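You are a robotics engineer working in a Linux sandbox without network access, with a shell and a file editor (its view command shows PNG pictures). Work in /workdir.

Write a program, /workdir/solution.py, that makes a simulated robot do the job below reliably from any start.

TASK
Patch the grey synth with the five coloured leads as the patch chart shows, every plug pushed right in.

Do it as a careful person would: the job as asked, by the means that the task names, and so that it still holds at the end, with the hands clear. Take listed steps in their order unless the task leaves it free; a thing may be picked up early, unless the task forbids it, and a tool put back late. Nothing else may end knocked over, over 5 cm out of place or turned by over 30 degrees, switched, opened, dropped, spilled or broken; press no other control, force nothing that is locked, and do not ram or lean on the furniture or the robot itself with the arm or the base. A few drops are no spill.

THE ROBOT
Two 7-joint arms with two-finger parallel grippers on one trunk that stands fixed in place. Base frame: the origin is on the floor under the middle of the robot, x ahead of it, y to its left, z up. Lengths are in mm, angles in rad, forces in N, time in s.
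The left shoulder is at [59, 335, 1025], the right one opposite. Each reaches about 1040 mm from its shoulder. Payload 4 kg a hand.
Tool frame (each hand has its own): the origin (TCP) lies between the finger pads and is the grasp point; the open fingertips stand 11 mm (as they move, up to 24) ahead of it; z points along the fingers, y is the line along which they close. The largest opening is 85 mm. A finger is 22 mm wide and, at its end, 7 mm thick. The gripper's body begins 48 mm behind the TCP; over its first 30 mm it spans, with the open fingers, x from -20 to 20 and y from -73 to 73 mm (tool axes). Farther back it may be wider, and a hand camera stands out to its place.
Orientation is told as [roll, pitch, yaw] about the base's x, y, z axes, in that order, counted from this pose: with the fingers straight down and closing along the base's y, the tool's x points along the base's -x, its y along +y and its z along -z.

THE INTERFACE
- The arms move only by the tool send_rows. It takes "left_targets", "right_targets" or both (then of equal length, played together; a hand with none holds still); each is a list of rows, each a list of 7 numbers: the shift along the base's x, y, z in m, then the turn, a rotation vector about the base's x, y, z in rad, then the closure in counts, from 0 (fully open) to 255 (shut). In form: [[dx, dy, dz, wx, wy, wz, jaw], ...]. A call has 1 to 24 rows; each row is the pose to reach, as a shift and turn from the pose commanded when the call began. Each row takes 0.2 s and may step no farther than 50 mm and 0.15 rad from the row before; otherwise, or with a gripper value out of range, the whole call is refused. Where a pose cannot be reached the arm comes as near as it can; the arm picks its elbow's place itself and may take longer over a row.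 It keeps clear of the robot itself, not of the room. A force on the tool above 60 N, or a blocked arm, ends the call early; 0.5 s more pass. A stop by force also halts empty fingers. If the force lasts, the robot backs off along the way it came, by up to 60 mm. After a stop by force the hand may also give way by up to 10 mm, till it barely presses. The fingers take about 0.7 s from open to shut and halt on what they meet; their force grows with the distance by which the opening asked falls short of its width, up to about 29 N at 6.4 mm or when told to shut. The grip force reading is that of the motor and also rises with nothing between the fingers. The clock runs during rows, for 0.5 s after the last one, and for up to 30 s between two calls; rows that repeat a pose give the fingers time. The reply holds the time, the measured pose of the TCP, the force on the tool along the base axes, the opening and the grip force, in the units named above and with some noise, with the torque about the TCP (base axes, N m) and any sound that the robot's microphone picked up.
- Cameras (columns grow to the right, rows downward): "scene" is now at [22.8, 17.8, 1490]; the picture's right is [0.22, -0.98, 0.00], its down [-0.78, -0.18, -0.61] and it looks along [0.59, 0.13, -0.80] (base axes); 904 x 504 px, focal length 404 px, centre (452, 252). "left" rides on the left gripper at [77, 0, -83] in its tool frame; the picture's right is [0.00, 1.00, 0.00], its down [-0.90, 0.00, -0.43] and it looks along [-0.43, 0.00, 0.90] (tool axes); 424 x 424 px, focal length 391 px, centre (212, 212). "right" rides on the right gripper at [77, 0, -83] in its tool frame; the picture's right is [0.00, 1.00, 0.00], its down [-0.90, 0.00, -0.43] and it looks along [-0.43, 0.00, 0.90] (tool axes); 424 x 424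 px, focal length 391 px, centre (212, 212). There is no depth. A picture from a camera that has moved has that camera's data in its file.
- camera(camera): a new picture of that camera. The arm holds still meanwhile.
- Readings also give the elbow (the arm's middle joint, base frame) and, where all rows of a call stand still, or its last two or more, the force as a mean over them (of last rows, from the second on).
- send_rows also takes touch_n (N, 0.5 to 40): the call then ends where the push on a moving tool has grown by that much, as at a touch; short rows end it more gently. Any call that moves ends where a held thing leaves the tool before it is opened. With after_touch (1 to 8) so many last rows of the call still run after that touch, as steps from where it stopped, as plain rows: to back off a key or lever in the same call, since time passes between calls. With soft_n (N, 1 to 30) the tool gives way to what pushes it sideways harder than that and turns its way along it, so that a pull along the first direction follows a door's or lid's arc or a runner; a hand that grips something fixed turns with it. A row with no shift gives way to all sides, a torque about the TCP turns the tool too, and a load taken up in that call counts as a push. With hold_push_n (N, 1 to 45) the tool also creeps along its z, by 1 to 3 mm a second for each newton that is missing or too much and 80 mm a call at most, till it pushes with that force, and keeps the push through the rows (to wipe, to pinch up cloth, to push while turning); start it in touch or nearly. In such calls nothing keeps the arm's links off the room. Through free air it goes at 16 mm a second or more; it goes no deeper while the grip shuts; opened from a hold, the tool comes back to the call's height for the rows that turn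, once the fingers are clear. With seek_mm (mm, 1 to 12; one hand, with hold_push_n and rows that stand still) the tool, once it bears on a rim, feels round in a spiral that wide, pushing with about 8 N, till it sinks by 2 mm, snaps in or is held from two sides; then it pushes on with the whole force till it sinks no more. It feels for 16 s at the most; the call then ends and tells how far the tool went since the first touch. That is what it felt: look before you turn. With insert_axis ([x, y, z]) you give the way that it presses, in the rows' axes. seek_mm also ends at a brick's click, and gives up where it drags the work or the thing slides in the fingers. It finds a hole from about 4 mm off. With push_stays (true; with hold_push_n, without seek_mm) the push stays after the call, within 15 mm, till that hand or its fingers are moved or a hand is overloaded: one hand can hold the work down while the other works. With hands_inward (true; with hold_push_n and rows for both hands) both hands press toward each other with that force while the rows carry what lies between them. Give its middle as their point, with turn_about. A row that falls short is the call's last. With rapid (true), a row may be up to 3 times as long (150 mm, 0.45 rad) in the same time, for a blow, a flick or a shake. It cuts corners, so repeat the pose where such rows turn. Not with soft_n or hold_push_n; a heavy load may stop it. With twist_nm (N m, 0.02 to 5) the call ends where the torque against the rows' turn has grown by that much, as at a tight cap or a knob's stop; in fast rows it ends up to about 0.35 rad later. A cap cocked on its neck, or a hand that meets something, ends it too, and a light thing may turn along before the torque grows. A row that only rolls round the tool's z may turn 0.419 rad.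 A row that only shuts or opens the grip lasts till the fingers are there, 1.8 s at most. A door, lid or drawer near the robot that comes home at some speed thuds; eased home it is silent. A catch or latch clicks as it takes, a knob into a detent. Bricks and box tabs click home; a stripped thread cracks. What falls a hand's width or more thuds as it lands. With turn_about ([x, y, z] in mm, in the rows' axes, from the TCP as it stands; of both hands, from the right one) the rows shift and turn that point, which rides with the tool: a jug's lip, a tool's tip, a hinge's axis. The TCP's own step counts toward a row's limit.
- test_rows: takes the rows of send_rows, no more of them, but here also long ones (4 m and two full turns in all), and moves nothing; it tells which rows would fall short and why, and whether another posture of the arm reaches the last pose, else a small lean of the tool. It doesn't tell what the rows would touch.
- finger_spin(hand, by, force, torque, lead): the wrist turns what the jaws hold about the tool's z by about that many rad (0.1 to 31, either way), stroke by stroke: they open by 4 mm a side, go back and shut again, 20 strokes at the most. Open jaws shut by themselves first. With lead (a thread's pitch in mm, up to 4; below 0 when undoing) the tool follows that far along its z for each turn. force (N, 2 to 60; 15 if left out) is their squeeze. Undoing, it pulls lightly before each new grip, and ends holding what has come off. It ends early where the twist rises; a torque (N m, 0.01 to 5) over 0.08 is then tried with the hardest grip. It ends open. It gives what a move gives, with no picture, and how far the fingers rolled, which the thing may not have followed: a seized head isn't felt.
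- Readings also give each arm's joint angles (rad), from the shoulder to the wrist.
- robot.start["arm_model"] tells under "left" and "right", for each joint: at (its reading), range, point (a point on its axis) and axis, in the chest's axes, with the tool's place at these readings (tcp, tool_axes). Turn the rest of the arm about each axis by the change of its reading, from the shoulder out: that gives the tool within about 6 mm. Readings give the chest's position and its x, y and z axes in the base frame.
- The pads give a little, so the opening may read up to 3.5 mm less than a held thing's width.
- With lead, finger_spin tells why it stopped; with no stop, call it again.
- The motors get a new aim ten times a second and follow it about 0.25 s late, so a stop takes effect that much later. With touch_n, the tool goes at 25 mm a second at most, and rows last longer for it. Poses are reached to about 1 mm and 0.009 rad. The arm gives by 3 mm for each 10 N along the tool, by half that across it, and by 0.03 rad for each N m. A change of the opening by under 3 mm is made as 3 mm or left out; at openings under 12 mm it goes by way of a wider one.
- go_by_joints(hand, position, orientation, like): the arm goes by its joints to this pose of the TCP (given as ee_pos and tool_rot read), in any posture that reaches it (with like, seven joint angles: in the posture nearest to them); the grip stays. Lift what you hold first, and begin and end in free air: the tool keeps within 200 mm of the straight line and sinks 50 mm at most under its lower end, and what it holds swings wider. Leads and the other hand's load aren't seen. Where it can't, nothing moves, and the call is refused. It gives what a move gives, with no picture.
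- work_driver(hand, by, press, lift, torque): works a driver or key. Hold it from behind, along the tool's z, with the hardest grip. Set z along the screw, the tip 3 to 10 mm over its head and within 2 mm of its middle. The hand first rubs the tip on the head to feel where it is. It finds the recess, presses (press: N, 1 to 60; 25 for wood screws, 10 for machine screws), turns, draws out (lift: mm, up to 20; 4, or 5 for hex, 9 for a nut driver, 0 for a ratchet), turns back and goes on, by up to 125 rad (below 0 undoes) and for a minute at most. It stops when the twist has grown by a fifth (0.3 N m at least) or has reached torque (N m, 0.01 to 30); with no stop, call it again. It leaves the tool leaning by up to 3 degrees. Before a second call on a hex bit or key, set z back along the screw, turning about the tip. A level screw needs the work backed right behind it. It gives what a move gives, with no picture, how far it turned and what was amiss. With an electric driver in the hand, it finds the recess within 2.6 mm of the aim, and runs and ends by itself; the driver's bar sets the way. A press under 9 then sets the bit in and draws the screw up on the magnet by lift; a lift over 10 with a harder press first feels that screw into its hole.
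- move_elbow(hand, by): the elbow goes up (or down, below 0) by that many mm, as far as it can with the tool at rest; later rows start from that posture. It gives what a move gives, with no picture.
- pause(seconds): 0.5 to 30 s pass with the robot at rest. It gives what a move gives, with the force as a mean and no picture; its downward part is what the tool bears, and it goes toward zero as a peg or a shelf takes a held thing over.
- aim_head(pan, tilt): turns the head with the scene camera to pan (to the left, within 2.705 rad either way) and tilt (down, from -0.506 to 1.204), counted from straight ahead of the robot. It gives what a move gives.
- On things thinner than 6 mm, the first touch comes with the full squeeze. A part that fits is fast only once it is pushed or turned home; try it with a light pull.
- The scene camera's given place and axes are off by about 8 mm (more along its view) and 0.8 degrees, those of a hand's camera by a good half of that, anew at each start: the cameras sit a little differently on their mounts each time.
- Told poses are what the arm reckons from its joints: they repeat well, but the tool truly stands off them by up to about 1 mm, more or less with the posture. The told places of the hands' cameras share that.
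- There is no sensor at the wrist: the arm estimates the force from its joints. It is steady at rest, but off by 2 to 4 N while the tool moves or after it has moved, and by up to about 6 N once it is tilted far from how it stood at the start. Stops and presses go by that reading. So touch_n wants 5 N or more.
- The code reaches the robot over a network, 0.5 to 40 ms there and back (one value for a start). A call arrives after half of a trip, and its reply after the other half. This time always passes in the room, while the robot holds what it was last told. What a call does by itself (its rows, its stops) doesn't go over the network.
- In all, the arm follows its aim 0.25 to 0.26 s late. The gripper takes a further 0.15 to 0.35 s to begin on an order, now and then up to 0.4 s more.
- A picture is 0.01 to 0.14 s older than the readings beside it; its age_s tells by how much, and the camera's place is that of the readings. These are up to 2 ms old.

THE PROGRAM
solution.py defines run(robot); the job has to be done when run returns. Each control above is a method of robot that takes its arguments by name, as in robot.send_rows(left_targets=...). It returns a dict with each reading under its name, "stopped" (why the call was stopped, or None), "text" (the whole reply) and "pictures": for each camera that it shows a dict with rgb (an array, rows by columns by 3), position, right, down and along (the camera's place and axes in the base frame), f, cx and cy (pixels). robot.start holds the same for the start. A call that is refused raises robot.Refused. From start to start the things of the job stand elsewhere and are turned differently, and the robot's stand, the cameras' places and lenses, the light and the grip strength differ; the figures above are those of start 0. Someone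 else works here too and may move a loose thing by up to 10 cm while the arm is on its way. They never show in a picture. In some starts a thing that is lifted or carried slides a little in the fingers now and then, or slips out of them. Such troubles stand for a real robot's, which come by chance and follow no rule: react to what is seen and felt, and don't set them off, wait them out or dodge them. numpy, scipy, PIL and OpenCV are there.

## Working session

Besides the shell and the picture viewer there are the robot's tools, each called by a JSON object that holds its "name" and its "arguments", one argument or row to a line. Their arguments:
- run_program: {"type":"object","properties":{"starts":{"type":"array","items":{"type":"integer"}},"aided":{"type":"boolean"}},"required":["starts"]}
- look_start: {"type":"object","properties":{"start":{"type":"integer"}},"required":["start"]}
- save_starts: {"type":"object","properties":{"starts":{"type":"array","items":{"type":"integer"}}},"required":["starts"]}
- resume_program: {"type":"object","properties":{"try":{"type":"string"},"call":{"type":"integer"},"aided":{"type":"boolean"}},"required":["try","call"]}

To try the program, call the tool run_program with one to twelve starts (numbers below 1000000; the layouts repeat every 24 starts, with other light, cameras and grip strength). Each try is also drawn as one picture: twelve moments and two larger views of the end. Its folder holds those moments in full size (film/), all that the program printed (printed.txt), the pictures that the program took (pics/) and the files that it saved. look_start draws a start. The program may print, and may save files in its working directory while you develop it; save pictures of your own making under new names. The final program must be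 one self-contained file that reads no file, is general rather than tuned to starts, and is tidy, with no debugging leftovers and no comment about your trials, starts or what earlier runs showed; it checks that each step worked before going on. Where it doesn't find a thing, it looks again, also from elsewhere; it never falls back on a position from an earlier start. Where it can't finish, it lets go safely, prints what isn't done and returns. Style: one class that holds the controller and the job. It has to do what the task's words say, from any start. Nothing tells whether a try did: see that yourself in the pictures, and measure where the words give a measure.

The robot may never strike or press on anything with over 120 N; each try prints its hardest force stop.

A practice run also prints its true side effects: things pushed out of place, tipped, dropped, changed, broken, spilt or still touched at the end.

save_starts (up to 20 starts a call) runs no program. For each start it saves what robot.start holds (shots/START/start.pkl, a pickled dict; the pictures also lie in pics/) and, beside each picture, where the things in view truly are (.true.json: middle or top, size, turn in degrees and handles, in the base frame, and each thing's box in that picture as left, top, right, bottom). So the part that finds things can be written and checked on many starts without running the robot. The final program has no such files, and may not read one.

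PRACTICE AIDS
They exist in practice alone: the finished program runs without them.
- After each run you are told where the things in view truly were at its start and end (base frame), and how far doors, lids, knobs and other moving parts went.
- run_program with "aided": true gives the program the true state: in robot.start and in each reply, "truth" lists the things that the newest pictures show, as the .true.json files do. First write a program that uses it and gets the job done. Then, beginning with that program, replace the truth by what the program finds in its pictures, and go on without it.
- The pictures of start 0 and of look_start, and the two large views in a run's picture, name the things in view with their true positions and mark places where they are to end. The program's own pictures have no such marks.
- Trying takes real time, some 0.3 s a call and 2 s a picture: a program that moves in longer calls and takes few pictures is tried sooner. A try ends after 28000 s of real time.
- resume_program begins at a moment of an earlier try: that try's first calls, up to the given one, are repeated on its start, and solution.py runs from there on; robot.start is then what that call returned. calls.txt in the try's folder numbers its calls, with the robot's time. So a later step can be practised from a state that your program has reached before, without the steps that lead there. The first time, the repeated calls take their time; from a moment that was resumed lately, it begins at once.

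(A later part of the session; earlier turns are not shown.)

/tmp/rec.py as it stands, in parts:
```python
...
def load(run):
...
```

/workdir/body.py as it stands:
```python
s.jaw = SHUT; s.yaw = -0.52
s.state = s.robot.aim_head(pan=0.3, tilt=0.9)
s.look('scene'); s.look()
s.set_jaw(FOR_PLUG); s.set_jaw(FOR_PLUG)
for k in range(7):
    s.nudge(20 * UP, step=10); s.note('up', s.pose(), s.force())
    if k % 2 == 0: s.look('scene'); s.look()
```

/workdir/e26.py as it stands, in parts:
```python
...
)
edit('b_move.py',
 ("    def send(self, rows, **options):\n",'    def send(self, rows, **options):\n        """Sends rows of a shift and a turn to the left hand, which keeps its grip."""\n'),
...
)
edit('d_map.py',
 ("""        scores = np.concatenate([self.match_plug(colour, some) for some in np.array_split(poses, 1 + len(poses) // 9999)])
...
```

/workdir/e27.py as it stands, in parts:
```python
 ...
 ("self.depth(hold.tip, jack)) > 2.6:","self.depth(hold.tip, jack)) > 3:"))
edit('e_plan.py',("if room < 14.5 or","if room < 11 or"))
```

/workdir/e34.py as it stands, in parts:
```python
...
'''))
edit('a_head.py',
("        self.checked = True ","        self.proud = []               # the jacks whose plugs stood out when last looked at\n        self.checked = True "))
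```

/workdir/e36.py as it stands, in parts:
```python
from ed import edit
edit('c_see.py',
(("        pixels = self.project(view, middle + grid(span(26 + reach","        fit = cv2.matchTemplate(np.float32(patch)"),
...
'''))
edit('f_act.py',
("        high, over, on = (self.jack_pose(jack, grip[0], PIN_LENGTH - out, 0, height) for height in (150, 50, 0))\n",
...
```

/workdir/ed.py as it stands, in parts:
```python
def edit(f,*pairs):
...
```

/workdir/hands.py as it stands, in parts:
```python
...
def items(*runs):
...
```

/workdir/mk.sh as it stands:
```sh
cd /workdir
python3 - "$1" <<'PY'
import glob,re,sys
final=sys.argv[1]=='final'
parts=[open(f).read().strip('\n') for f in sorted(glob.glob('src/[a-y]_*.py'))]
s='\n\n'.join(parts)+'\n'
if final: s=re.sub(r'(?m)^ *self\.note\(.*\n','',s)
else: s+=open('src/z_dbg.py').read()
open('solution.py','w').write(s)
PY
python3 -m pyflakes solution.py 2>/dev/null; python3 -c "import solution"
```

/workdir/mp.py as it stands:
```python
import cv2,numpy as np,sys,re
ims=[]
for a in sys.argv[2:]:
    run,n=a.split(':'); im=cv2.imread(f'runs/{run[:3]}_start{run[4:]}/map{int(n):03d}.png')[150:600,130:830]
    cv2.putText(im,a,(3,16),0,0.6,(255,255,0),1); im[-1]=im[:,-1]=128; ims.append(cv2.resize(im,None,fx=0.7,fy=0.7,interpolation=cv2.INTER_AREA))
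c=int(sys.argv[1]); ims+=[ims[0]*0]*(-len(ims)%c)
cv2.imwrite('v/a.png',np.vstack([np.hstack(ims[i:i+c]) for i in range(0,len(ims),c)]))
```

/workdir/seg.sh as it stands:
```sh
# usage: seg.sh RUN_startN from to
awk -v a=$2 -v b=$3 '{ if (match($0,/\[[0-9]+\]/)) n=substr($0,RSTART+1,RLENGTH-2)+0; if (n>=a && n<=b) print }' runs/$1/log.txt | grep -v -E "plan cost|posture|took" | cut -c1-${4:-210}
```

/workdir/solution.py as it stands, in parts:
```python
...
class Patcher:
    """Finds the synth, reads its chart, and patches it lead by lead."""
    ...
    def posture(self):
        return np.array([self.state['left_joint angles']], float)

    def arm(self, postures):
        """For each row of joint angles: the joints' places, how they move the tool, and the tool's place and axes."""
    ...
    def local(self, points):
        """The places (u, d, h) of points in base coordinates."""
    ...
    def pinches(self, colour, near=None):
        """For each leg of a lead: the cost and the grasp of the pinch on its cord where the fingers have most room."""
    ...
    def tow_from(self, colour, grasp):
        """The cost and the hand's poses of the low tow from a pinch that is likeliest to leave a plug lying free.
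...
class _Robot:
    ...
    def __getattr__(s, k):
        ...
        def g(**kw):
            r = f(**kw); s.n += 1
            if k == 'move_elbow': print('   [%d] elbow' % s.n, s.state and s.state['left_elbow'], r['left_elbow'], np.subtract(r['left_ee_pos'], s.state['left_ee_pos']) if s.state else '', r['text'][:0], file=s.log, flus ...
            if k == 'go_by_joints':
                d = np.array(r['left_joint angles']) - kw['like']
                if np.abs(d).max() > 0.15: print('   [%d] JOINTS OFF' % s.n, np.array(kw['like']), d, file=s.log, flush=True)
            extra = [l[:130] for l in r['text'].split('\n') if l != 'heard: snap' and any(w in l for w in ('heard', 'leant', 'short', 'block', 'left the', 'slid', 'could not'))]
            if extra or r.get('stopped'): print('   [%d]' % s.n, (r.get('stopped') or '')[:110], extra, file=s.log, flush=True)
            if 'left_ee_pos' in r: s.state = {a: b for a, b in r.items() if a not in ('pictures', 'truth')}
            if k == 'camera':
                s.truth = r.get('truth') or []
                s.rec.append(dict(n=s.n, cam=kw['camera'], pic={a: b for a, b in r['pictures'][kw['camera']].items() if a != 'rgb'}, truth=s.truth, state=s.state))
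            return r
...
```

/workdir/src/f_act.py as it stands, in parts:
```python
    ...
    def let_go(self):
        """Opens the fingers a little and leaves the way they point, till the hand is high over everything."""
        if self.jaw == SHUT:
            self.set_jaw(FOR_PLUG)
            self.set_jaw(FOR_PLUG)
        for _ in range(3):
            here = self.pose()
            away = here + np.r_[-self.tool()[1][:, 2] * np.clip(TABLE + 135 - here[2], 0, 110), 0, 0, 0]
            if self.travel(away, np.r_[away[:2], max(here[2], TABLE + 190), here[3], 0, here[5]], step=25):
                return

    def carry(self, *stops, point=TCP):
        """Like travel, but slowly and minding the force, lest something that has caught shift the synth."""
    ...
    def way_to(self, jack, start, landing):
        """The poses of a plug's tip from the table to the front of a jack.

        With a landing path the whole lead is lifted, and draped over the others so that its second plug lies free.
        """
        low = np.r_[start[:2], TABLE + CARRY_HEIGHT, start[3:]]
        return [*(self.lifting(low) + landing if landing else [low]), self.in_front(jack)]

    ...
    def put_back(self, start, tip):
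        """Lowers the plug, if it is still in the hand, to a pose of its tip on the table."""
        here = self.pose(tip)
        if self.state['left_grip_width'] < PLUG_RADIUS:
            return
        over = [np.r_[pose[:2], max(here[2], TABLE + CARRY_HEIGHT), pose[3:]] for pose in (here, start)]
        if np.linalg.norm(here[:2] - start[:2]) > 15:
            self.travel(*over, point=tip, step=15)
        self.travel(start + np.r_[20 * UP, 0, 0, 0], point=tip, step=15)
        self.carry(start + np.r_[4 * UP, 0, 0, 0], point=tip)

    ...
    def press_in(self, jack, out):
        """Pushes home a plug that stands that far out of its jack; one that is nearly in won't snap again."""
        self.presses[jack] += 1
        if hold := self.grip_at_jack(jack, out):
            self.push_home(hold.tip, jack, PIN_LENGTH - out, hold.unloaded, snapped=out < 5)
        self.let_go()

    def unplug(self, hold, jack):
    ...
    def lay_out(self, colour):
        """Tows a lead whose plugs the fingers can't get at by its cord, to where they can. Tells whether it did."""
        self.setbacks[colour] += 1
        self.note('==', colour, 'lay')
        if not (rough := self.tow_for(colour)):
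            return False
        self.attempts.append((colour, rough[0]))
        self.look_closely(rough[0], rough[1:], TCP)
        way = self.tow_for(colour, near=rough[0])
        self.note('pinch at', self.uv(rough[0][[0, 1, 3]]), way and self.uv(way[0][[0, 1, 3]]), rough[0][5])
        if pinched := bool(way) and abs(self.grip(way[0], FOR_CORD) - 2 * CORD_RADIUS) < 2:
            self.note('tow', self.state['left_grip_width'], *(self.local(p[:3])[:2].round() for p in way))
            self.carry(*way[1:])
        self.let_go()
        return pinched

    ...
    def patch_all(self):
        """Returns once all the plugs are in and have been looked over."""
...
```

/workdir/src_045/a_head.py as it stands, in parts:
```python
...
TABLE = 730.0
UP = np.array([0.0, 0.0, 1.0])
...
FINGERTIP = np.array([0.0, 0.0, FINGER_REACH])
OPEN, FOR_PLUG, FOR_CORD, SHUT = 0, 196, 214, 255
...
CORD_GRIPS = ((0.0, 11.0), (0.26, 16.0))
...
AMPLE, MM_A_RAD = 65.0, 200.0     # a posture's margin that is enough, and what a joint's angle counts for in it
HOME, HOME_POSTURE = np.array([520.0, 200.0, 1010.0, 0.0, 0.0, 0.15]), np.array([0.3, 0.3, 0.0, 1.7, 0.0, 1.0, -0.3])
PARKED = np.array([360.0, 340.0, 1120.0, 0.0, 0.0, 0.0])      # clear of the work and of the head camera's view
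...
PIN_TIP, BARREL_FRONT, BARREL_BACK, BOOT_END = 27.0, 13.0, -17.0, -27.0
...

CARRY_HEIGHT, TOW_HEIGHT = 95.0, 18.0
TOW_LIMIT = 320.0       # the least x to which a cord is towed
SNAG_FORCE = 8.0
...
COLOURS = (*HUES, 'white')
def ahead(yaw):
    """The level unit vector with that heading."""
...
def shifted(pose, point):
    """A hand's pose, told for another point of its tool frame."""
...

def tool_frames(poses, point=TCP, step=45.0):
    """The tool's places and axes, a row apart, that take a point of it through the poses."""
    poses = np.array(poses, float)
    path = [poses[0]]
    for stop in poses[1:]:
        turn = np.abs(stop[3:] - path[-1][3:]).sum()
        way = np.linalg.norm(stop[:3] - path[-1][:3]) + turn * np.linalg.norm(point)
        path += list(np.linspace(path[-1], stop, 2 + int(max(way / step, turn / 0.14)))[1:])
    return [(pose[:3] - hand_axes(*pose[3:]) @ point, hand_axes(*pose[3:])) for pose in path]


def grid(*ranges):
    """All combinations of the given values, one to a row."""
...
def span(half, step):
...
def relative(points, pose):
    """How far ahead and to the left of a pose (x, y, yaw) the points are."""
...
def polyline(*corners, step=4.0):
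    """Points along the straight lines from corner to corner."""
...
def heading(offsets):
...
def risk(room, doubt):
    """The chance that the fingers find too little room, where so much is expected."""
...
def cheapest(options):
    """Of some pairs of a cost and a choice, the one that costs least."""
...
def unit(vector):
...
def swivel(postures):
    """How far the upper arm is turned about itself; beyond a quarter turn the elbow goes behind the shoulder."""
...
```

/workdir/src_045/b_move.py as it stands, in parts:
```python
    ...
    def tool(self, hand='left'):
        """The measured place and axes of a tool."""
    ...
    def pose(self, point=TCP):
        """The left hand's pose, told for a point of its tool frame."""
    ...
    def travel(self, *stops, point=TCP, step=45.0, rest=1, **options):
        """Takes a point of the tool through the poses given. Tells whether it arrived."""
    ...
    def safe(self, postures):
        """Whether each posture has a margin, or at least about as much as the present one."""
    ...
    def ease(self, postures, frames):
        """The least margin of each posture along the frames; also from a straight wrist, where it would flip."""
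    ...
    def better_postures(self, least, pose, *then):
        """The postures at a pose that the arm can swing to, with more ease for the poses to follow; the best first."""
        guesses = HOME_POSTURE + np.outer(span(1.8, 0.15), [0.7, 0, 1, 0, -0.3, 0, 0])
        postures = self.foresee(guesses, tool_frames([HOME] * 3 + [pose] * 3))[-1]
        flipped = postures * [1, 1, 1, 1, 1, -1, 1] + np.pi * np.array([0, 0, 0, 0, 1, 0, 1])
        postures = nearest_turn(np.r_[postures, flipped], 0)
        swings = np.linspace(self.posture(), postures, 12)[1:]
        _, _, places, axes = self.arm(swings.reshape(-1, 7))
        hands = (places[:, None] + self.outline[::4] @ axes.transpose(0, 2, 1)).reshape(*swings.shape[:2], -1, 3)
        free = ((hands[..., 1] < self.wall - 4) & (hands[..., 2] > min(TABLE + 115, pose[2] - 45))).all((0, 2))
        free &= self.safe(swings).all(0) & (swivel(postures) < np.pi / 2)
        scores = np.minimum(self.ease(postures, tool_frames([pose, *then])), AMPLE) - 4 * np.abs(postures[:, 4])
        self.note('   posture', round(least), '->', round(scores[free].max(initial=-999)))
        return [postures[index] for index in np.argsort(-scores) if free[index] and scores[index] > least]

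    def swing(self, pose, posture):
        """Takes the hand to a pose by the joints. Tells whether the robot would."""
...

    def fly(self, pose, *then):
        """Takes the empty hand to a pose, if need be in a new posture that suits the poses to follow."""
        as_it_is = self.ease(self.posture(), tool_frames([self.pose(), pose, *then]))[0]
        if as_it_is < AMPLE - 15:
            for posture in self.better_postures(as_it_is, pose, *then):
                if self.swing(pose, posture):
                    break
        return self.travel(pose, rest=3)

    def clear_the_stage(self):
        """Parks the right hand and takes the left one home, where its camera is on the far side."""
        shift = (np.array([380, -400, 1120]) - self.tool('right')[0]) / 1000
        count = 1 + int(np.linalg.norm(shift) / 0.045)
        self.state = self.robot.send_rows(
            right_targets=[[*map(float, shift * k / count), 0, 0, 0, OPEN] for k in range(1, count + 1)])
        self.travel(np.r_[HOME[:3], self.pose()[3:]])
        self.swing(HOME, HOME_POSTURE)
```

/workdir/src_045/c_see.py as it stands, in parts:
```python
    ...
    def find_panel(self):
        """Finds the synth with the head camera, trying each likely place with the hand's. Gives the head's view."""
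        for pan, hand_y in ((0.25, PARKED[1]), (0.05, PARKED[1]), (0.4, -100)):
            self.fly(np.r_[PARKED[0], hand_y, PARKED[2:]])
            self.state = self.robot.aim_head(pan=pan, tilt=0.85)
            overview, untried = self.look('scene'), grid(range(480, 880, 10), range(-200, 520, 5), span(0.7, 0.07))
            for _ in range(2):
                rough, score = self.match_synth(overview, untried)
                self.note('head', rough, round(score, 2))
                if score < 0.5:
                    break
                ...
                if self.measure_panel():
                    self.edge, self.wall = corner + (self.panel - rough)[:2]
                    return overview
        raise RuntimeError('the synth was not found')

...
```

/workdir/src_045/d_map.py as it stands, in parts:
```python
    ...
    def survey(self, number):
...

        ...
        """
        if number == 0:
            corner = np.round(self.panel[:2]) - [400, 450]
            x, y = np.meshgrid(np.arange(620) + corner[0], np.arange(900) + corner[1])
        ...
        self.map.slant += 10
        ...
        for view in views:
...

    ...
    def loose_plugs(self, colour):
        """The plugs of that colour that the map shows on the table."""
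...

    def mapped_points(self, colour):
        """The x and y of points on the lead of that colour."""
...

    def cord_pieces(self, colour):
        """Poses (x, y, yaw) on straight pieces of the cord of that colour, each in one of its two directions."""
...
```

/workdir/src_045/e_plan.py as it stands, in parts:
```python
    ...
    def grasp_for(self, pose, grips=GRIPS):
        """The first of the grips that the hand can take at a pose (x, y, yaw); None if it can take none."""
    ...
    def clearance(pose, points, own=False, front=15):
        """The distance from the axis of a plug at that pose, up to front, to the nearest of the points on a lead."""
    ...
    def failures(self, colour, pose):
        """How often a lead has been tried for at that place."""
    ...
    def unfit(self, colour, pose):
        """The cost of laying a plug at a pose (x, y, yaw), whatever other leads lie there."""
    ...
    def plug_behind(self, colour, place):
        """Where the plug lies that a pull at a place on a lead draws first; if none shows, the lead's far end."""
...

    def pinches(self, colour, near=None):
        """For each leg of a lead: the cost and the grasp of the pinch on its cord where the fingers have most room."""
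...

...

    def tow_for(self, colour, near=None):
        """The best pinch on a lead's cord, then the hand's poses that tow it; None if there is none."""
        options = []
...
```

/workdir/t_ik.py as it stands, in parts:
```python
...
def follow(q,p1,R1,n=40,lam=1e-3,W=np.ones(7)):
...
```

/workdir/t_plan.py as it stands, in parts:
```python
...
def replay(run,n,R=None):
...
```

```bash
cd /workdir && cat runs/046_start264001/log.txt; python3 - <<'E'
import rec,cv2,numpy as np
R=rec.load('046_start264001'); S=[cv2.resize(cv2.imread(r['file'])[60:360,280:620],None,fx=1,fy=1) for r in R.values() if r['cam']=='scene']; L=[cv2.resize(cv2.imread(r['file']),(340,340)) for r in R.values() if r['cam']=='left']
cv2.imwrite('v/a.png',np.vstack([np.hstack(S[:4]),np.hstack(L[:4])]))
E
```

```text
[6] up [566.   201.6  794.1   -0.53   0.     0.02] [11.3 -6.3 -2.3]
[9] up [566.9  200.9  812.1   -0.53   0.     0.02] [14.5 -6.7 -6.6]
[10] up [564.6  199.2  829.7   -0.53  -0.     0.01] [12.6 -6.6 -9. ]
[13] up [562.8  198.7  846.7   -0.53  -0.     0.01] [ 10.2  -9.5 -13. ]
[14] up [562.2  198.7  865.1   -0.52  -0.     0.01] [ 10.   -9.2 -15.1]
[17] up [560.3  203.9  894.1   -0.52   0.     0.01] [-2.   1.   1.2]
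[18] up [560.6  203.6  914.3   -0.52   0.     0.01] [ 1.1 -1.1  0.4]
[20] end 737.7 real 34 elbow 0 8
```

View /workdir/v/a.png

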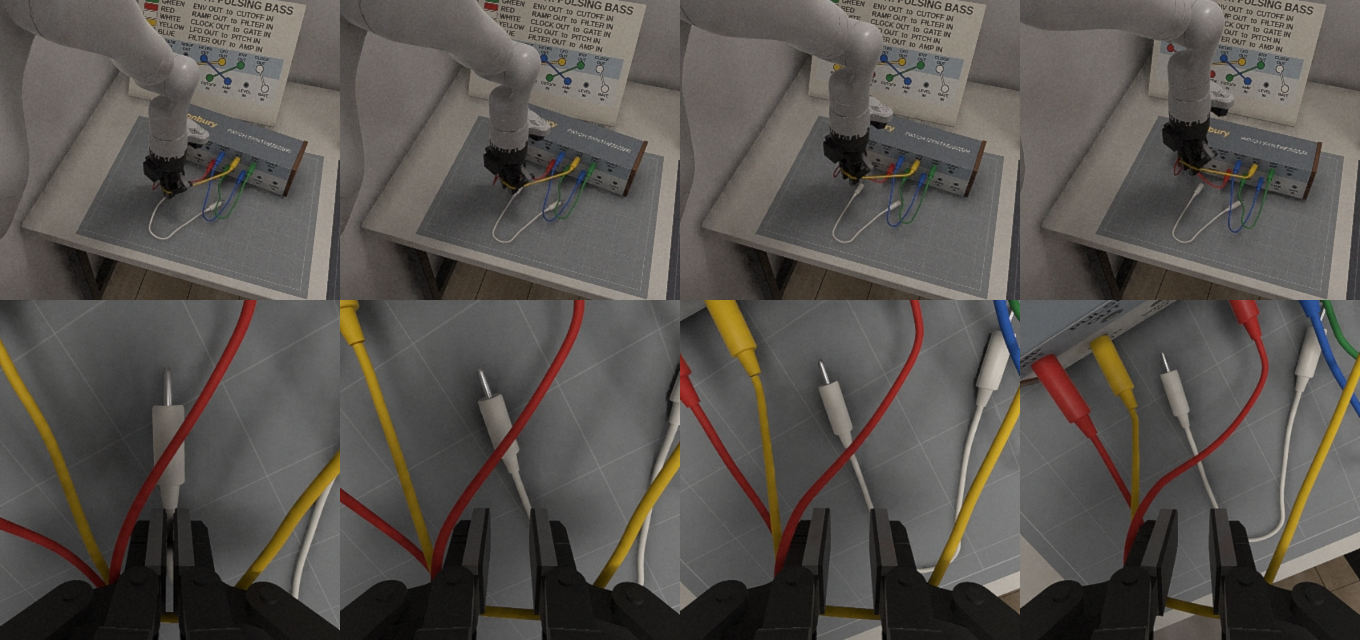

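```bash
cd /workdir && sh mk.sh && cat > t_a.py <<'E'
import t_plan,rec,numpy as np
from solution import *
R=rec.load('045_start264001')
for n,r in R.items():
    if 360<=n<=380 or 495<=n<=525: print(n,r['cam'],r['wall'],r['edge'],np.round(r['panel'],2),r['state']['left_joint angles'],r['state']['left_elbow'],r['state']['left_ee_pos'])
p=t_plan.replay('045_start264001',338)
for c,g in p.pinches('white'):
    t,w=p.tow_from('white',g); print(c,p.local(g[:3]),g[3:],t,w and [p.local(x[:3]).round() for x in w])
E
python3 t_a.py; sed -n '492,500p' runs/045_start264001/calls.txt
```

```text
360 left 491.95628952842316 389.1825064996631 [679.03  99.99  -0.16] [0.892, 0.298, 0.405, 1.859, 0.257, 0.574, -0.716] [143.8, 236.3, 1425.9] [534.8, 119.6, 989.5]
363 left 491.95628952842316 389.1825064996631 [679.03  99.99  -0.16] [0.963, 0.557, 0.113, 1.417, 0.435, 0.867, -1.107] [191.9, 149.9, 1382.0] [533.3, -72.5, 990.2]
366 left 491.95628952842316 389.1825064996631 [679.03  99.99  -0.16] [-0.016, 0.682, -0.297, 2.258, -0.297, -0.593, 0.346] [323.9, 340.0, 1352.0] [592.9, 226.1, 832.4]
368 left 491.95628952842316 389.1825064996631 [679.03  99.99  -0.16] [0.363, 0.693, -0.234, 2.185, -0.689, -0.613, 0.424] [312.2, 240.2, 1349.9] [573.4, 116.7, 831.2]
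370 left 491.95628952842316 389.1825064996631 [679.03  99.99  -0.16] [0.714, 0.74, -0.154, 1.983, -1.143, -0.588, 0.639] [277.0, 149.0, 1336.0] [553.5, -5.8, 832.0]
374 scene 491.95628952842316 389.1825064996631 [679.03  99.99  -0.16] [1.225, -0.155, 1.094, 1.684, -2.998, -1.525, 3.0] [48.0, 388.9, 1441.0] [359.9, 339.9, 1120.0]
377 left 490.5 396.0 [619.   138.5   -0.07] [-0.089, -0.04, -0.813, 2.241, 1.033, 0.49, -1.496] [38.1, 335.1, 1444.9] [442.9, 151.5, 1036.8]
379 left 490.5 396.0 [612.61 140.55  -0.06] [-0.133, 0.81, -0.785, 2.464, 2.351, 1.068, -2.562] [357.9, 377.1, 1318.1] [510.6, 217.3, 831.4]
495 left 492.2259685128581 389.4990855037606 [612.49 140.2   -0.06] [-0.134, 0.613, -0.478, 2.4, -0.616, -0.607, 0.538] [296.1, 368.1, 1370.9] [520.7, 255.4, 832.0]
498 left 492.2259685128581 389.4990855037606 [612.49 140.2   -0.06] [0.438, 0.667, -0.269, 2.386, -0.784, -0.81, 0.278] [297.0, 225.0, 1357.1] [507.6, 147.9, 830.3]
501 left 492.2259685128581 389.4990855037606 [612.49 140.2   -0.06] [0.899, 0.686, -0.026, 2.124, -1.208, -0.614, 0.454] [229.9, 125.1, 1350.1] [499.4, 22.2, 832.4]
509 left 492.2259685128581 389.4990855037606 [611.94 139.99  -0.07] [-0.148, 0.618, -0.489, 2.402, -0.604, -0.611, 0.536] [297.1, 372.0, 1369.9] [521.6, 256.3, 831.9]
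512 left 492.2259685128581 389.4990855037606 [611.94 139.99  -0.07] [0.421, 0.658, -0.276, 2.393, -0.759, -0.799, 0.272] [295.9, 230.0, 1358.9] [505.6, 147.6, 831.7]
515 left 492.2259685128581 389.4990855037606 [611.94 139.99  -0.07] [0.906, 0.689, -0.023, 2.131, -1.196, -0.623, 0.442] [228.8, 123.0, 1350.1] [497.7, 22.5, 831.8]
519 scene 492.2259685128581 389.4990855037606 [611.94 139.99  -0.07] [1.237, -0.155, 1.112, 1.681, -3.004, -1.527, 3.005] [49.1, 388.9, 1441.0] [360.4, 340.1, 1120.0]
522 left 489.5 396.0 [593.   109.5    0.21] [1.464, 0.192, 0.41, 2.012, 0.897, 0.913, -1.84] [74.9, 247.9, 1437.2] [420.3, 72.8, 1036.6]
525 left 489.5 396.0 [586.01 111.48   0.21] [0.623, 0.648, -0.223, 2.426, -1.03, -0.845, 0.187] [267.9, 187.1, 1361.0] [467.9, 156.8, 831.7]
-1.4705827597587298 [ -8.65 179.88  24.3 ] [-0.52  0.    0.  ] 0.7303552041530986 [array([ -9., 180.,  42.]), array([ -8., 190.,  42.]), array([225., 210.,  42.])]
-1.7747255881308832 [-31.3  116.74  24.3 ] [-0.52  0.    0.  ] 0.6462975698791913 [array([-31., 117.,  42.]), array([-45., 154.,  42.]), array([-211.,  210.,   42.])]
492 1009.5 s send_rows
493 1014.5 s go_by_joints
494 1015.8 s send_rows
495 1015.8 s camera
496 1018.0 s go_by_joints
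497 1019.3 s send_rows
498 1019.3 s camera
499 1021.4 s go_by_joints
500 1022.7 s send_rows
```

```bash
cd /workdir && cat > t_a.py <<'E'
import rec,numpy as np,glob,re,pickle,os
from solution import *
rows=[]
for d in sorted(glob.glob('runs/04[5]_*')+glob.glob('runs/03[69]_*')):
    if not os.path.exists(d+'/rec.pkl'): continue
    R={r['n']:r for r in pickle.load(open(d+'/rec.pkl','rb'))}
    C={int(l.split()[0]):(float(l.split()[1]),l.split()[3]) for l in open(d+'/calls.txt') if l[0].isdigit()}
    s=int(re.findall(r'start(\d+)',d)[0])%24
    M=pickle.load(open(f'shots/{s}/start.pkl','rb'))['arm_model']
    for n in R:
        if n+3 in R and C[n+1][1]=='go_by_joints':
            p=Patcher(SimpleNamespace(start=dict(R[n]['state'],arm_model=M)))
            a,b=(np.array(R[k]['state']['left_joint angles']) for k in (n,n+3))
            P=p.arm(np.linspace(a,b,25))[2]; L=np.linspace(P[0],P[-1],100)
            dev=np.linalg.norm(P[:,None]-L,axis=2).min(1).max(); sink=min(P[0,2],P[-1,2])-P[:,2].min()
            rows.append((np.abs(a-b).max(),C[n+1][0]-C[n][0],dev,sink,np.linalg.norm(np.diff(P,axis=0),axis=1).sum(),d,n))
rows.sort(key=lambda r:-r[1]); print(len(rows))
for r in rows[:25]+rows[25::25]: print(*np.round(r[:5],1),*r[5:])
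print('dev'); 
for r in sorted(rows,key=lambda r:-r[2])[:15]: print(*np.round(r[:5],1),*r[5:])
print('sink'); 
for r in sorted(rows,key=lambda r:-r[3])[:10]: print(*np.round(r[:5],1),*r[5:])
E
python3 t_a.py
```

```text
528
4.8 15.6 356.5 23.3 1214.9 runs/045_start264001 519
4.5 15.1 347.3 0.0 1079.4 runs/045_start264001 374
3.4 10.9 19.7 0.0 239.9 runs/039_start240012 321
3.1 10.8 47.8 0.0 425.8 runs/039_start240011 32
3.2 10.5 16.3 0.0 189.3 runs/039_start240012 70
3.2 10.5 30.6 0.0 232.2 runs/045_start264006 309
3.2 9.9 142.1 6.3 491.7 runs/045_start264000 24
2.9 9.7 15.2 0.0 218.1 runs/036_start200022 312
2.9 9.7 83.7 11.1 484.6 runs/039_start240011 262
2.9 9.6 15.0 0.0 227.8 runs/036_start200024 369
2.9 9.5 27.9 0.0 265.9 runs/036_start200017 212
2.8 9.5 68.1 0.0 444.1 runs/039_start240011 361
2.8 9.4 9.7 0.0 168.2 runs/045_start264003 68
3.0 9.4 109.5 19.9 303.1 runs/039_start240015 22
2.8 9.3 30.8 0.4 266.0 runs/045_start264001 214
2.7 9.2 10.6 0.0 175.2 runs/039_start240017 71
2.7 9.2 11.9 0.0 201.6 runs/039_start240011 74
2.5 9.1 25.2 0.0 341.4 runs/039_start240009 328
2.7 9.1 33.1 0.0 436.8 runs/045_start264001 425
2.7 9.0 20.9 0.0 236.4 runs/039_start240009 219
2.7 9.0 49.3 0.0 411.0 runs/045_start264004 353
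2.6 8.8 25.2 0.0 233.7 runs/039_start240016 297
2.6 8.8 24.2 0.0 231.7 runs/036_start200008 303
2.6 8.7 25.4 0.0 233.2 runs/045_start264040 292
2.6 8.7 13.9 0.0 178.6 runs/036_start200024 68
2.6 8.7 12.2 0.0 170.1 runs/045_start264004 64
2.2 7.5 36.4 26.1 223.4 runs/036_start200019 27
1.8 7.1 61.2 0.0 281.8 runs/045_start264040 7
1.9 6.6 135.3 0.0 386.2 runs/039_start240015 14
1.5 5.9 44.5 0.0 456.1 runs/039_start240012 279
1.2 5.3 17.7 0.0 166.4 runs/045_start264004 101
1.3 4.9 72.9 0.0 287.0 runs/039_start240012 10
1.1 4.7 36.8 0.0 294.2 runs/036_start200024 214
1.1 4.4 9.6 0.0 143.2 runs/045_start264006 343
1.1 4.1 14.4 13.7 194.4 runs/036_start200023 278
0.9 4.0 6.3 0.0 165.1 runs/045_start264020 254
1.0 3.8 55.8 0.0 362.8 runs/045_start264000 276
0.6 3.6 1.6 0.0 159.4 runs/045_start264022 99
0.9 3.3 16.3 0.0 117.2 runs/039_start240012 428
0.5 3.1 15.6 0.0 176.4 runs/039_start240009 106
0.6 2.9 39.9 0.0 376.4 runs/045_start264023 353
0.6 2.4 9.3 0.0 192.6 runs/036_start200018 129
0.6 2.3 7.0 6.7 111.1 runs/045_start264003 410
0.5 2.1 5.3 1.1 109.6 runs/036_start200032 443
0.6 2.1 3.9 2.2 114.0 runs/045_start264020 489
0.4 1.8 4.6 2.1 109.3 runs/045_start264023 423
dev
4.8 15.6 356.5 23.3 1214.9 runs/045_start264001 519
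4.5 15.1 347.3 0.0 1079.4 runs/045_start264001 374
2.0 6.8 211.5 0.2 519.2 runs/045_start264001 522
2.1 7.2 185.9 0.0 486.5 runs/036_start200022 12
2.0 6.7 184.2 0.0 475.2 runs/039_start240019 13
2.0 6.7 175.1 0.0 445.7 runs/039_start240016 10
1.9 6.6 174.5 0.0 445.5 runs/036_start200032 14
2.3 7.4 171.9 0.0 404.0 runs/045_start264005 26
2.3 7.3 171.1 0.0 402.4 runs/036_start200021 26
2.2 7.9 170.8 0.0 568.0 runs/039_start240016 24
2.0 6.7 170.7 0.0 440.6 runs/039_start240010 15
2.4 7.7 169.9 0.0 401.8 runs/039_start240009 28
2.2 8.0 166.4 0.0 525.5 runs/036_start200012 537
2.3 7.5 159.1 0.0 385.8 runs/036_start200023 31
2.4 7.4 156.6 0.0 389.3 runs/039_start240019 30
sink
1.9 5.7 53.7 48.7 230.7 runs/045_start264040 22
1.8 5.5 45.8 41.8 219.3 runs/036_start200008 23
1.4 4.3 30.4 28.9 202.7 runs/039_start240002 21
1.4 4.5 27.9 27.1 202.0 runs/036_start200016 21
2.2 7.5 42.2 26.9 230.7 runs/045_start264004 20
2.2 7.5 36.4 26.1 223.4 runs/036_start200019 27
1.1 4.0 27.5 25.1 202.0 runs/045_start264000 215
1.3 4.2 26.7 24.7 200.9 runs/036_start200018 26
4.8 15.6 356.5 23.3 1214.9 runs/045_start264001 519
1.2 4.3 25.1 22.9 199.5 runs/045_start264004 139
```

```bash
cd /workdir && cat ed.py && cat > e40.py <<'E'
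from ed import edit
edit('a_head.py',
("CARRY_HEIGHT, TOW_HEIGHT = 95.0, 18.0\n", "CRUISE_HEIGHT = 180.0   # over any loop that stands up from the panel\nCARRY_HEIGHT, TOW_HEIGHT = 95.0, 18.0\n"),
("def tool_frames(", '''def raised(pose, height):
    """A pose, lifted to that height over the table if it is lower."""
    return np.r_[pose[:2], max(pose[2], TABLE + height), pose[3:]]


def tool_frames('''),
)
edit('b_move.py',
("""        free = ((hands[..., 1] < self.wall - 4) & (hands[..., 2] > min(TABLE + 115, pose[2] - 45))).all((0, 2))
        free &= self.safe(swings).all(0) & (swivel(postures) < np.pi / 2)
""", """        strays = KDTree(polyline(self.tool()[0], pose[:3])).query(places)[0].reshape(swings.shape[:2])
        free = ((hands[..., 1] < self.wall - 4) & (hands[..., 2] > TABLE + CRUISE_HEIGHT - 60)).all((0, 2))
        free &= (self.safe(swings) & (strays < SWING_LIMIT)).all(0) & (swivel(postures) < np.pi / 2)
"""),
(("    def fly(", "    def clear_the_stage("), '''    def fly(self, pose, *then):
        """Takes the empty hand over the leads to a pose, if need be in a new posture that suits the poses to follow."""
        if self.pose()[2] < TABLE + CRUISE_HEIGHT - 10:
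            self.travel(raised(self.pose(), CRUISE_HEIGHT), step=25)
        over = raised(pose, CRUISE_HEIGHT)
        as_it_is = self.ease(self.posture(), tool_frames([self.pose(), over, pose, *then]))[0]
        if as_it_is < AMPLE - 15:
            for posture in self.better_postures(as_it_is, over, pose, *then):
                if self.swing(over, posture):
                    break
        return self.travel(over, pose, rest=3)

'''),
)
edit('a_head.py',
("HOME, HOME_POSTURE =", "SWING_LIMIT = 190.0               # if the tool would stray farther, the robot takes a way of its own\nHOME, HOME_POSTURE ="))
edit('c_see.py',
("""                    self.edge, self.wall = corner + (self.panel - rough)[:2]
""", """                    self.edge, self.wall = corner + (self.panel - rough)[:2]
                    self.map = None
"""))
edit('d_map.py', ("        if number == 0:\n", "        if number == 0 or self.map is None:\n"))
edit('e_plan.py',
(("    def pinches(", "    def tow_for("), '''    def thin_pieces(self, colour):
        """The poses (x, y, yaw) at which a lead can be pinched, on its cord or its pins, each with a cost."""
        plugs = np.reshape([plug.pose for plug in self.loose_plugs(colour)], (-1, 3))
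        for piece in self.cord_pieces(colour):
            if (leg := np.linalg.norm((plugs - piece)[:, :2], axis=1).min(initial=200)) > SHORTEST_LEG:
                yield piece, leg / 200
        for plug in plugs:
            yield plug + (PIN_TIP + 2) * ahead(plug[2]), 2.0

    def pinches(self, colour, near=None):
        """For each leg of a lead: the cost and the grasp of the pinch on it where the fingers have most room.

        Inside another lead's loop they are likely to catch on it.
        """
        points, others = self.mapped_points(*COLOURS), self.mapped_points(*set(COLOURS) - {colour})
        legs = {}
        for piece, cost in self.thin_pieces(colour):
            along, aside = relative(points, piece)
            distance = np.hypot(np.maximum(np.abs(along) - 6, 0), aside)
            left, right = (distance[side * aside > 4 + along ** 2 / 60].min(initial=25) for side in (1, -1))
            shift = np.clip((min(left, 19) - min(right, 19)) / 2, -3.5, 3.5)
            if (room := min(left - shift, right + shift)) < 11 or piece[0] < self.edge + 15:
                continue
            along, aside = relative(others, np.r_[piece[:2], self.panel[2]])
            cost += 2 * ((along < 0) & (np.abs(aside) < 4)).any() - room / 12
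            for turn in (0, np.pi):
                grasp = self.grasp_for(piece + shift * ahead(piece[2] + np.pi / 2) + turn * UP, CORD_GRIPS)
                if grasp is not None and (near is None or np.linalg.norm((grasp - near)[:4] * [1, 1, 0, 20]) < 30):
                    option = cost + self.failures(colour, grasp) + grasp[5] + 0.2 * abs(grasp[3]), grasp
                    legs.setdefault(self.outward(colour, piece)[1] > 0, []).append(option)
        return [cheapest(options) for options in legs.values()]

    def tow_from(self, colour, grasp):
        """The cost and the hand's poses of the low tow from a pinch that is likeliest to leave a plug lying free.

        The pinch is drawn back from the plug, then aside. Away from its other leg, that also parts the two plugs.
        """
        points, others = self.mapped_points(*COLOURS), KDTree(self.mapped_points(*set(COLOURS) - {colour}))
        pinch = shifted(grasp, FINGERTIP)[:2]
        leg, outward = self.plug_behind(colour, pinch) - pinch, self.outward(colour, np.r_[pinch, grasp[3]])
        options = []
        for back, on, out in grid((10, 40, 70, 100), range(-150, 61, 30), span(255, 30)):
            corners = pinch + np.array([(0, 0), (-back, 0), (on, out)]) @ [unit(leg), outward]
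            if corners[1, 0] < min(pinch[0] - 25, TOW_LIMIT) or corners[2, 0] < self.edge + 25:
                continue
            lag = unit(unit(leg) - 0.7 * unit(corners[2] - corners[1]))       # the stiff cord trails only a little
            by_the_pin = np.linalg.norm(leg) < SHORTEST_LEG - 5
            plug = np.r_[corners[2] + np.linalg.norm(leg) * lag, heading(-leg if by_the_pin else lag)]
            track = polyline(*corners, step=10)
            fingers_cross, plug_crosses = others.query([track, track + leg])[0] < 8
            cost = self.unfit(colour, plug) + 2 * risk(self.clearance(plug, points) - 10, 10) + fingers_cross.any()
            options.append((cost + np.clip((130 - out) / 150, 0, 1.5) + 0.02 * (1 + plug_crosses).sum(), corners))
        for cost, corners in sorted(options, key=lambda option: option[0]):
            way = [grasp + np.r_[corner - pinch, TOW_HEIGHT, 0, 0, 0] for corner in corners]
            if not any(map(self.collides, polyline(*way, step=40))):
                return cost, way
        return np.inf, None

'''),
('"""The best pinch on a lead\'s cord, then', '"""The best pinch on a lead, then'),
)
edit('a_head.py', ("TOW_LIMIT = 320.0 ", "SHORTEST_LEG = 40.0     # how near to a plug's middle its cord can be pinched\nTOW_LIMIT = 320.0 "))
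edit('d_map.py',
(("    def mapped_points(", "    def cord_pieces("), '''    def mapped_points(self, *colours):
        """The x and y of points on the leads named."""
        solid = False
        for colour in colours:
            mask = cv2.morphologyEx(np.uint8(self.map.layers[colour] > 0.45), cv2.MORPH_OPEN, np.ones((2, 2)))
            _, labels, stats, _ = cv2.connectedComponentsWithStats(mask)
            solid |= (mask > 0) & (stats[labels, cv2.CC_STAT_AREA] > 30)
        return self.map.points[::2, ::2, :2][(solid & (self.map.points[..., 0] > self.edge + 10))[::2, ::2]]

'''))
edit('f_act.py',
("""        \"\"\"Tows a lead whose plugs the fingers can't get at by its cord, to where they can. Tells whether it did.\"\"\"
""", """        \"\"\"Tows a lead whose plugs the fingers can't get at to where they can. Tells whether it did.

        If it catches, the hand goes back before it lets go, so that no loop stays tight round the fingers.
        \"\"\"
"""),
("""            self.carry(*way[1:])
""", """            self.carry(way[1])
            for index in range(2, len(way)):
                if not self.carry(way[index]):
                    self.carry(*way[index - 1:0:-1])
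                    break
"""),
("""            if self.travel(away, np.r_[away[:2], max(here[2], TABLE + 190), here[3], 0, here[5]], step=25):
""", """            if self.travel(away, raised(away * [1, 1, 1, 1, 0, 1], CRUISE_HEIGHT), step=25):
"""),
("""        over = [np.r_[pose[:2], max(here[2], TABLE + CARRY_HEIGHT), pose[3:]] for pose in (here, start)]
""", """        over = [raised(pose, max(here[2] - TABLE, CARRY_HEIGHT)) for pose in (here, start)]
"""),
("""        low = np.r_[start[:2], TABLE + CARRY_HEIGHT, start[3:]]
""", """        low = raised(start, CARRY_HEIGHT)
"""),
)
E
PYTHONPATH=/workdir python3 e40.py && sh mk.sh && cat > t_a.py <<'E'
import t_plan,rec,numpy as np,time
from solution import *
for run,n,col in (('045_start264001',338,'white'),('045_start264020',328,'red')):
    p=t_plan.replay(run,n)
    for c,g in p.pinches(col):
        t0=time.time(); t,w=p.tow_from(col,g); print(c,p.local(g[:3]),g[3:],t,w and [p.local(x[:3]).round() for x in w],time.time()-t0)
E
python3 t_a.py
```

```text
def edit(f,*pairs):
    s=open('/workdir/src/'+f).read()
    for a,b in pairs:
        if isinstance(a,tuple):
            i=s.index(a[0]); j=s.index(a[1],i) if a[1] else len(s); s=s[:i]+b+s[j:]
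        else:
            assert s.count(a)==1,(f,a,s.count(a)); s=s.replace(a,b)
    open('/workdir/src/'+f,'w').write(s)
-1.4705827597587298 [ -8.65 179.88  24.3 ] [-0.52  0.    0.  ] 0.7303552041530986 [array([ -9., 180.,  42.]), array([ -8., 190.,  42.]), array([225., 210.,  42.])] 0.18449783325195312
-1.4780186196893192 [-54.68 171.31  24.3 ] [-0.52  0.    0.  ] 0.6063130897323964 [array([-55., 171.,  42.]), array([-58., 181.,  42.]), array([-266.,  252.,   42.])] 0.20768141746520996
0.4938931671215803 [ 54.   216.69  24.3 ] [-0.28  0.    0.  ] 0.3614920576676734 [array([ 54., 217.,  42.]), array([ 51., 226.,  42.]), array([191., 230.,  42.])] 0.18991565704345703
0.4226835872681864 [ 31.58 210.32  24.3 ] [-0.51  0.    0.  ] 0.4153120236940355 [array([ 32., 210.,  42.]), array([ 26., 219.,  42.]), array([-131.,  218.,   42.])] 0.20049262046813965
```

```bash
cd /workdir && cat > e41.py <<'E'
from ed import edit
edit('f_act.py',
(("            self.carry(way[1])\n            for index", "        self.let_go()\n        return pinched"), """            if not self.carry(*way[1:]):
                self.carry(way[1])
"""))
E
PYTHONPATH=/workdir python3 e41.py && cat > cont.py <<'E'
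s.jaw = OPEN; s.yaw = s.pose()[3]
s.clear_the_stage = lambda: None; s.find_patch = lambda o: s.patch
def once(): del s.find_panel
s.find_panel = once
Patcher.patch_all(s); s.let_go(); s.fly(PARKED)
E
python3 mkres.py 045_start264020 328 cont.py
```

```text
(no output)
```

{"name": "resume_program", "arguments": {
  "try": "045_start264020",
  "call": 328
}}

```text
start 264020: the program ran to its end; ended at 924 s after 113 calls; force stops 0; side effects: none; picture: runs/047_start264020/film.png
truly, at the start (base frame, mm): green patch lead middle [514.0, 380.0, 733.0]; green plug middle [607.0, 371.0, 736.0], turned -108.0 degrees; green plug middle [594.0, 331.0, 736.0], turned -108.0 degrees; red patch lead middle [558.0, 203.0, 734.0]; red plug middle [639.0, 252.0, 736.0], turned -72.0 degrees; red plug middle [651.0, 211.0, 736.0], turned -70.0 degrees; white patch lead middle [569.0, 195.0, 735.0]; white plug middle [658.0, 161.0, 736.0], turned -121.0 degrees; white plug middle [629.0, 126.0, 736.0], turned -127.0 degrees; yellow patch lead middle [468.0, -17.0, 733.0]; yellow plug middle [527.0, 57.0, 736.0], turned -52.0 degrees; yellow plug middle [553.0, 24.0, 736.0], turned -52.0 degrees; blue patch lead middle [566.0, -61.0, 733.0]; blue plug middle [648.0, -15.0, 736.0], turned -74.0 degrees; blue plug middle [660.0, -55.0, 736.0], turned -74.0 degrees; model head middle [511.0, -255.0, 740.0], turned -60.0 degrees
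truly, at the end (base frame, mm): green patch lead middle [612.0, 109.0, 765.0]; green plug middle [699.0, 146.0, 767.0], turned -88.0 degrees; green plug middle [700.0, 89.0, 802.0], turned -88.0 degrees; red patch lead middle [612.0, 236.0, 770.0]; red plug middle [695.0, 279.0, 802.0], turned -88.0 degrees; red plug middle [697.0, 184.0, 767.0], turned 92.0 degrees; white patch lead middle [623.0, 55.0, 764.0]; white plug middle [702.0, 32.0, 767.0], turned -88.0 degrees; white plug middle [702.0, 51.0, 802.0], turned -88.0 degrees; yellow patch lead middle [614.0, 184.0, 767.0]; yellow plug middle [695.0, 260.0, 767.0], turned -88.0 degrees; yellow plug middle [699.0, 127.0, 802.0], turned -88.0 degrees; blue patch lead middle [614.0, 146.0, 778.0]; blue plug middle [700.0, 108.0, 767.0], turned -89.0 degrees; blue plug middle [698.0, 165.0, 802.0], turned 92.0 degrees; model hip block middle [515.0, -360.0, 742.0], turned -78.0 degrees
filled 10 time 923.8 attempts 3
```

```bash
cd /workdir && sh seg.sh 047_start264020 0 200 200 | grep -v -E " push | probe |follow"; python3 mp.py 2 $(ls runs/047_start264020/map*.png | sed 's/.*map0*\([0-9]*\).png/047_264020:\1/')
```

```text
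[0] panel [710.82 156.95   0.03] [ 0.41  1.54  1.14  0.01 -0.01  0.  ] wall 489 edge 396 {'red': (0, 9), 'yellow': (4, 7), 'green': (5, 10), 'blue': (3, 11), 'white': (6, 13)}
[6] loose R(63, 189, 162) R(47, 185, 149)
[6] == red lay
[9] pinch at (32, 210, -31) (55, 216, -18) 0.0
[14] down [-0.27 -0.37  0.   -0.   -0.   -0.01] [0.1 1.3 0.8]
[17] tow 3.3 [ 55. 216.] [ 55. 216.] [ 52. 225.] [191. 228.]
[30] loose R(165, 207, -172) R(88, 190, 144)
[30] == red 9 (88, 190, 144) room 42 landing [-223.  105.  360.]
[33] close [((89, 190, 144), 0.99, 45), ((166, 206, -173), 0.95, 64)] 1
[38] down [-0.68  0.01 -0.24  0.   -0.   -0.  ] [-0.7 -0.1  0.5]
[40] shut 12.0
[41]    elbow 9 -> -19 1
[49]    elbow -10 -> -56 2
[75] loose R(-170, 188, 104)
[75] == red 0 (-170, 188, 104) room 100 landing None
[77] close [((-169, 188, 104), 0.99, 100)] 1
[80] down [-0.23  0.64  0.46 -0.    0.   -0.01] [ 0.4  0.2 -0.2]
[82] shut 12.0
[110] inspect w13:-0.2 w6:-0.8 g5:-0.5 g10:-0.5 b11:-0.5 b3:-1.0 y4:-1.2 y7:-0.2 r9:-0.5 r0:-0.2
[113] end 923.8 real 215 elbow -143 10
```

View /workdir/v/a.png

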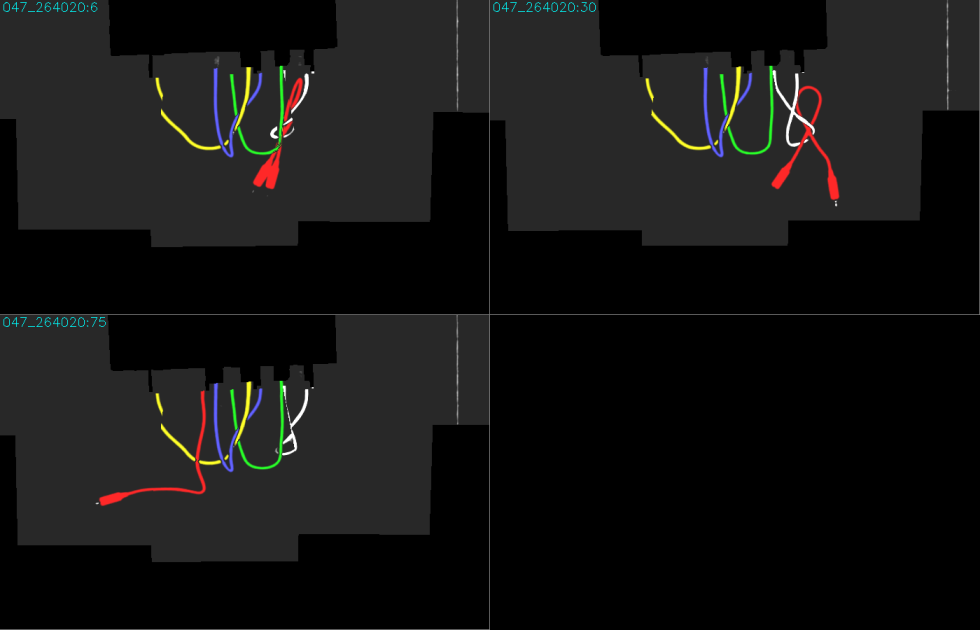

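```bash
cd /workdir && python3 mkres.py 045_start264001 338 cont.py
```

```text
(no output)
```

{"name": "resume_program", "arguments": {
  "try": "045_start264001",
  "call": 338
}}

```text
start 264001: the program ran to its end; ended at 941 s after 122 calls; force stops 0; side effects: none; picture: runs/048_start264001/film.png
truly, at the start (base frame, mm): green patch lead middle [603.0, 371.0, 733.0]; green plug middle [693.0, 398.0, 736.0], turned -85.0 degrees; green plug middle [696.0, 357.0, 736.0], turned -85.0 degrees; red patch lead middle [508.0, 251.0, 733.0]; red plug middle [602.0, 258.0, 736.0], turned -99.0 degrees; red plug middle [595.0, 217.0, 736.0], turned -99.0 degrees; white patch lead middle [515.0, 157.0, 733.0]; white plug middle [605.0, 129.0, 736.0], turned -120.0 degrees; white plug middle [584.0, 93.0, 736.0], turned -120.0 degrees; yellow patch lead middle [488.0, 26.0, 733.0]; yellow plug middle [579.0, 51.0, 736.0], turned -87.0 degrees; yellow plug middle [581.0, 9.0, 736.0], turned -87.0 degrees; blue patch lead middle [483.0, -102.0, 733.0]; blue plug middle [576.0, -87.0, 736.0], turned -94.0 degrees; blue plug middle [573.0, -129.0, 736.0], turned -94.0 degrees; model head middle [511.0, -255.0, 740.0], turned -60.0 degrees
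truly, at the end (base frame, mm): green patch lead middle [574.0, 73.0, 783.0]; green plug middle [656.0, 37.0, 802.0], turned 81.0 degrees; green plug middle [665.0, 93.0, 767.0], turned -99.0 degrees; red patch lead middle [597.0, 196.0, 787.0]; red plug middle [672.0, 130.0, 767.0], turned -99.0 degrees; red plug middle [687.0, 224.0, 802.0], turned 81.0 degrees; white patch lead middle [563.0, 2.0, 773.0]; white plug middle [647.0, -20.0, 767.0], turned -99.0 degrees; white plug middle [650.0, -1.0, 801.0], turned 80.0 degrees; yellow patch lead middle [589.0, 148.0, 785.0]; yellow plug middle [662.0, 74.0, 802.0], turned 81.0 degrees; yellow plug middle [684.0, 205.0, 767.0], turned -99.0 degrees; blue patch lead middle [576.0, 97.0, 771.0]; blue plug middle [659.0, 55.0, 767.0], turned 81.0 degrees; blue plug middle [668.0, 112.0, 802.0], turned -99.0 degrees; model hip block middle [515.0, -360.0, 742.0], turned -78.0 degrees
filled 10 time 941.3 attempts 4
```

```bash
cd /workdir && sh seg.sh 048_start264001 0 200 200 | grep -v -E " push | probe |follow" | head -30; sh mk.sh; cp -r src src_049
```

```text
[0] panel [679.03  99.99  -0.16] [ 0.16 -0.54 -7.74  0.   -0.   -0.01] wall 492 edge 389 {'red': (0, 9), 'yellow': (4, 7), 'green': (5, 10), 'blue': (3, 11), 'white': (6, 13)}
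[6] loose W(-17, 78, -19) W(-24, 98, 159)
[6] == white 13 (-24, 98, 159) room 16 landing [-70. 105. 360.]
[8] close [((-16, 78, -21), 1.0, 7), ((18, 108, 160), 0.59, 3)] 0
[15] loose W(-17, 79, -20)
[15] == white lay
[18] pinch at (-55, 171, -21) (-49, 158, -21) 0.0
[22] down [-0.5 -0.5  0.   0.  -0.  -0. ] [-1.7  1.8  2.6]
[25] tow 2.7 [-49. 158.] [-49. 158.] [-75. 223.] [-231.  250.]
[38] loose W(-185, 178, -28) W(-100, 222, -53)
[38] == white 13 (-185, 178, -28) room 76 landing [-70. 105. 360.]
[41] close [((-184, 177, -28), 1.0, 76), ((-100, 223, -53), 0.89, 62)] 1
[46] down [-0.18  0.22 -0.14  0.    0.   -0.  ] [ 1.1 -0.3 -0.6]
[48] shut 12.0
[80] loose W(-39, 191, 90)
[80] == white 6 (-39, 191, 90) room 39 landing None
[82] close [((-38, 190, 89), 1.0, 57)] 1
[87] down [-0.07  0.2   0.16 -0.    0.   -0.  ] [-0.7 -0.6  0.5]
[89] shut 12.0
[119] inspect b3:-0.2 b11:0.2 g10:0.0 g5:-0.2 y7:-0.2 y4:0.0 r9:-0.2 r0:-0.2 w13:0.5 w6:0.2
[122] end 941.3 real 208 elbow -145 10
```

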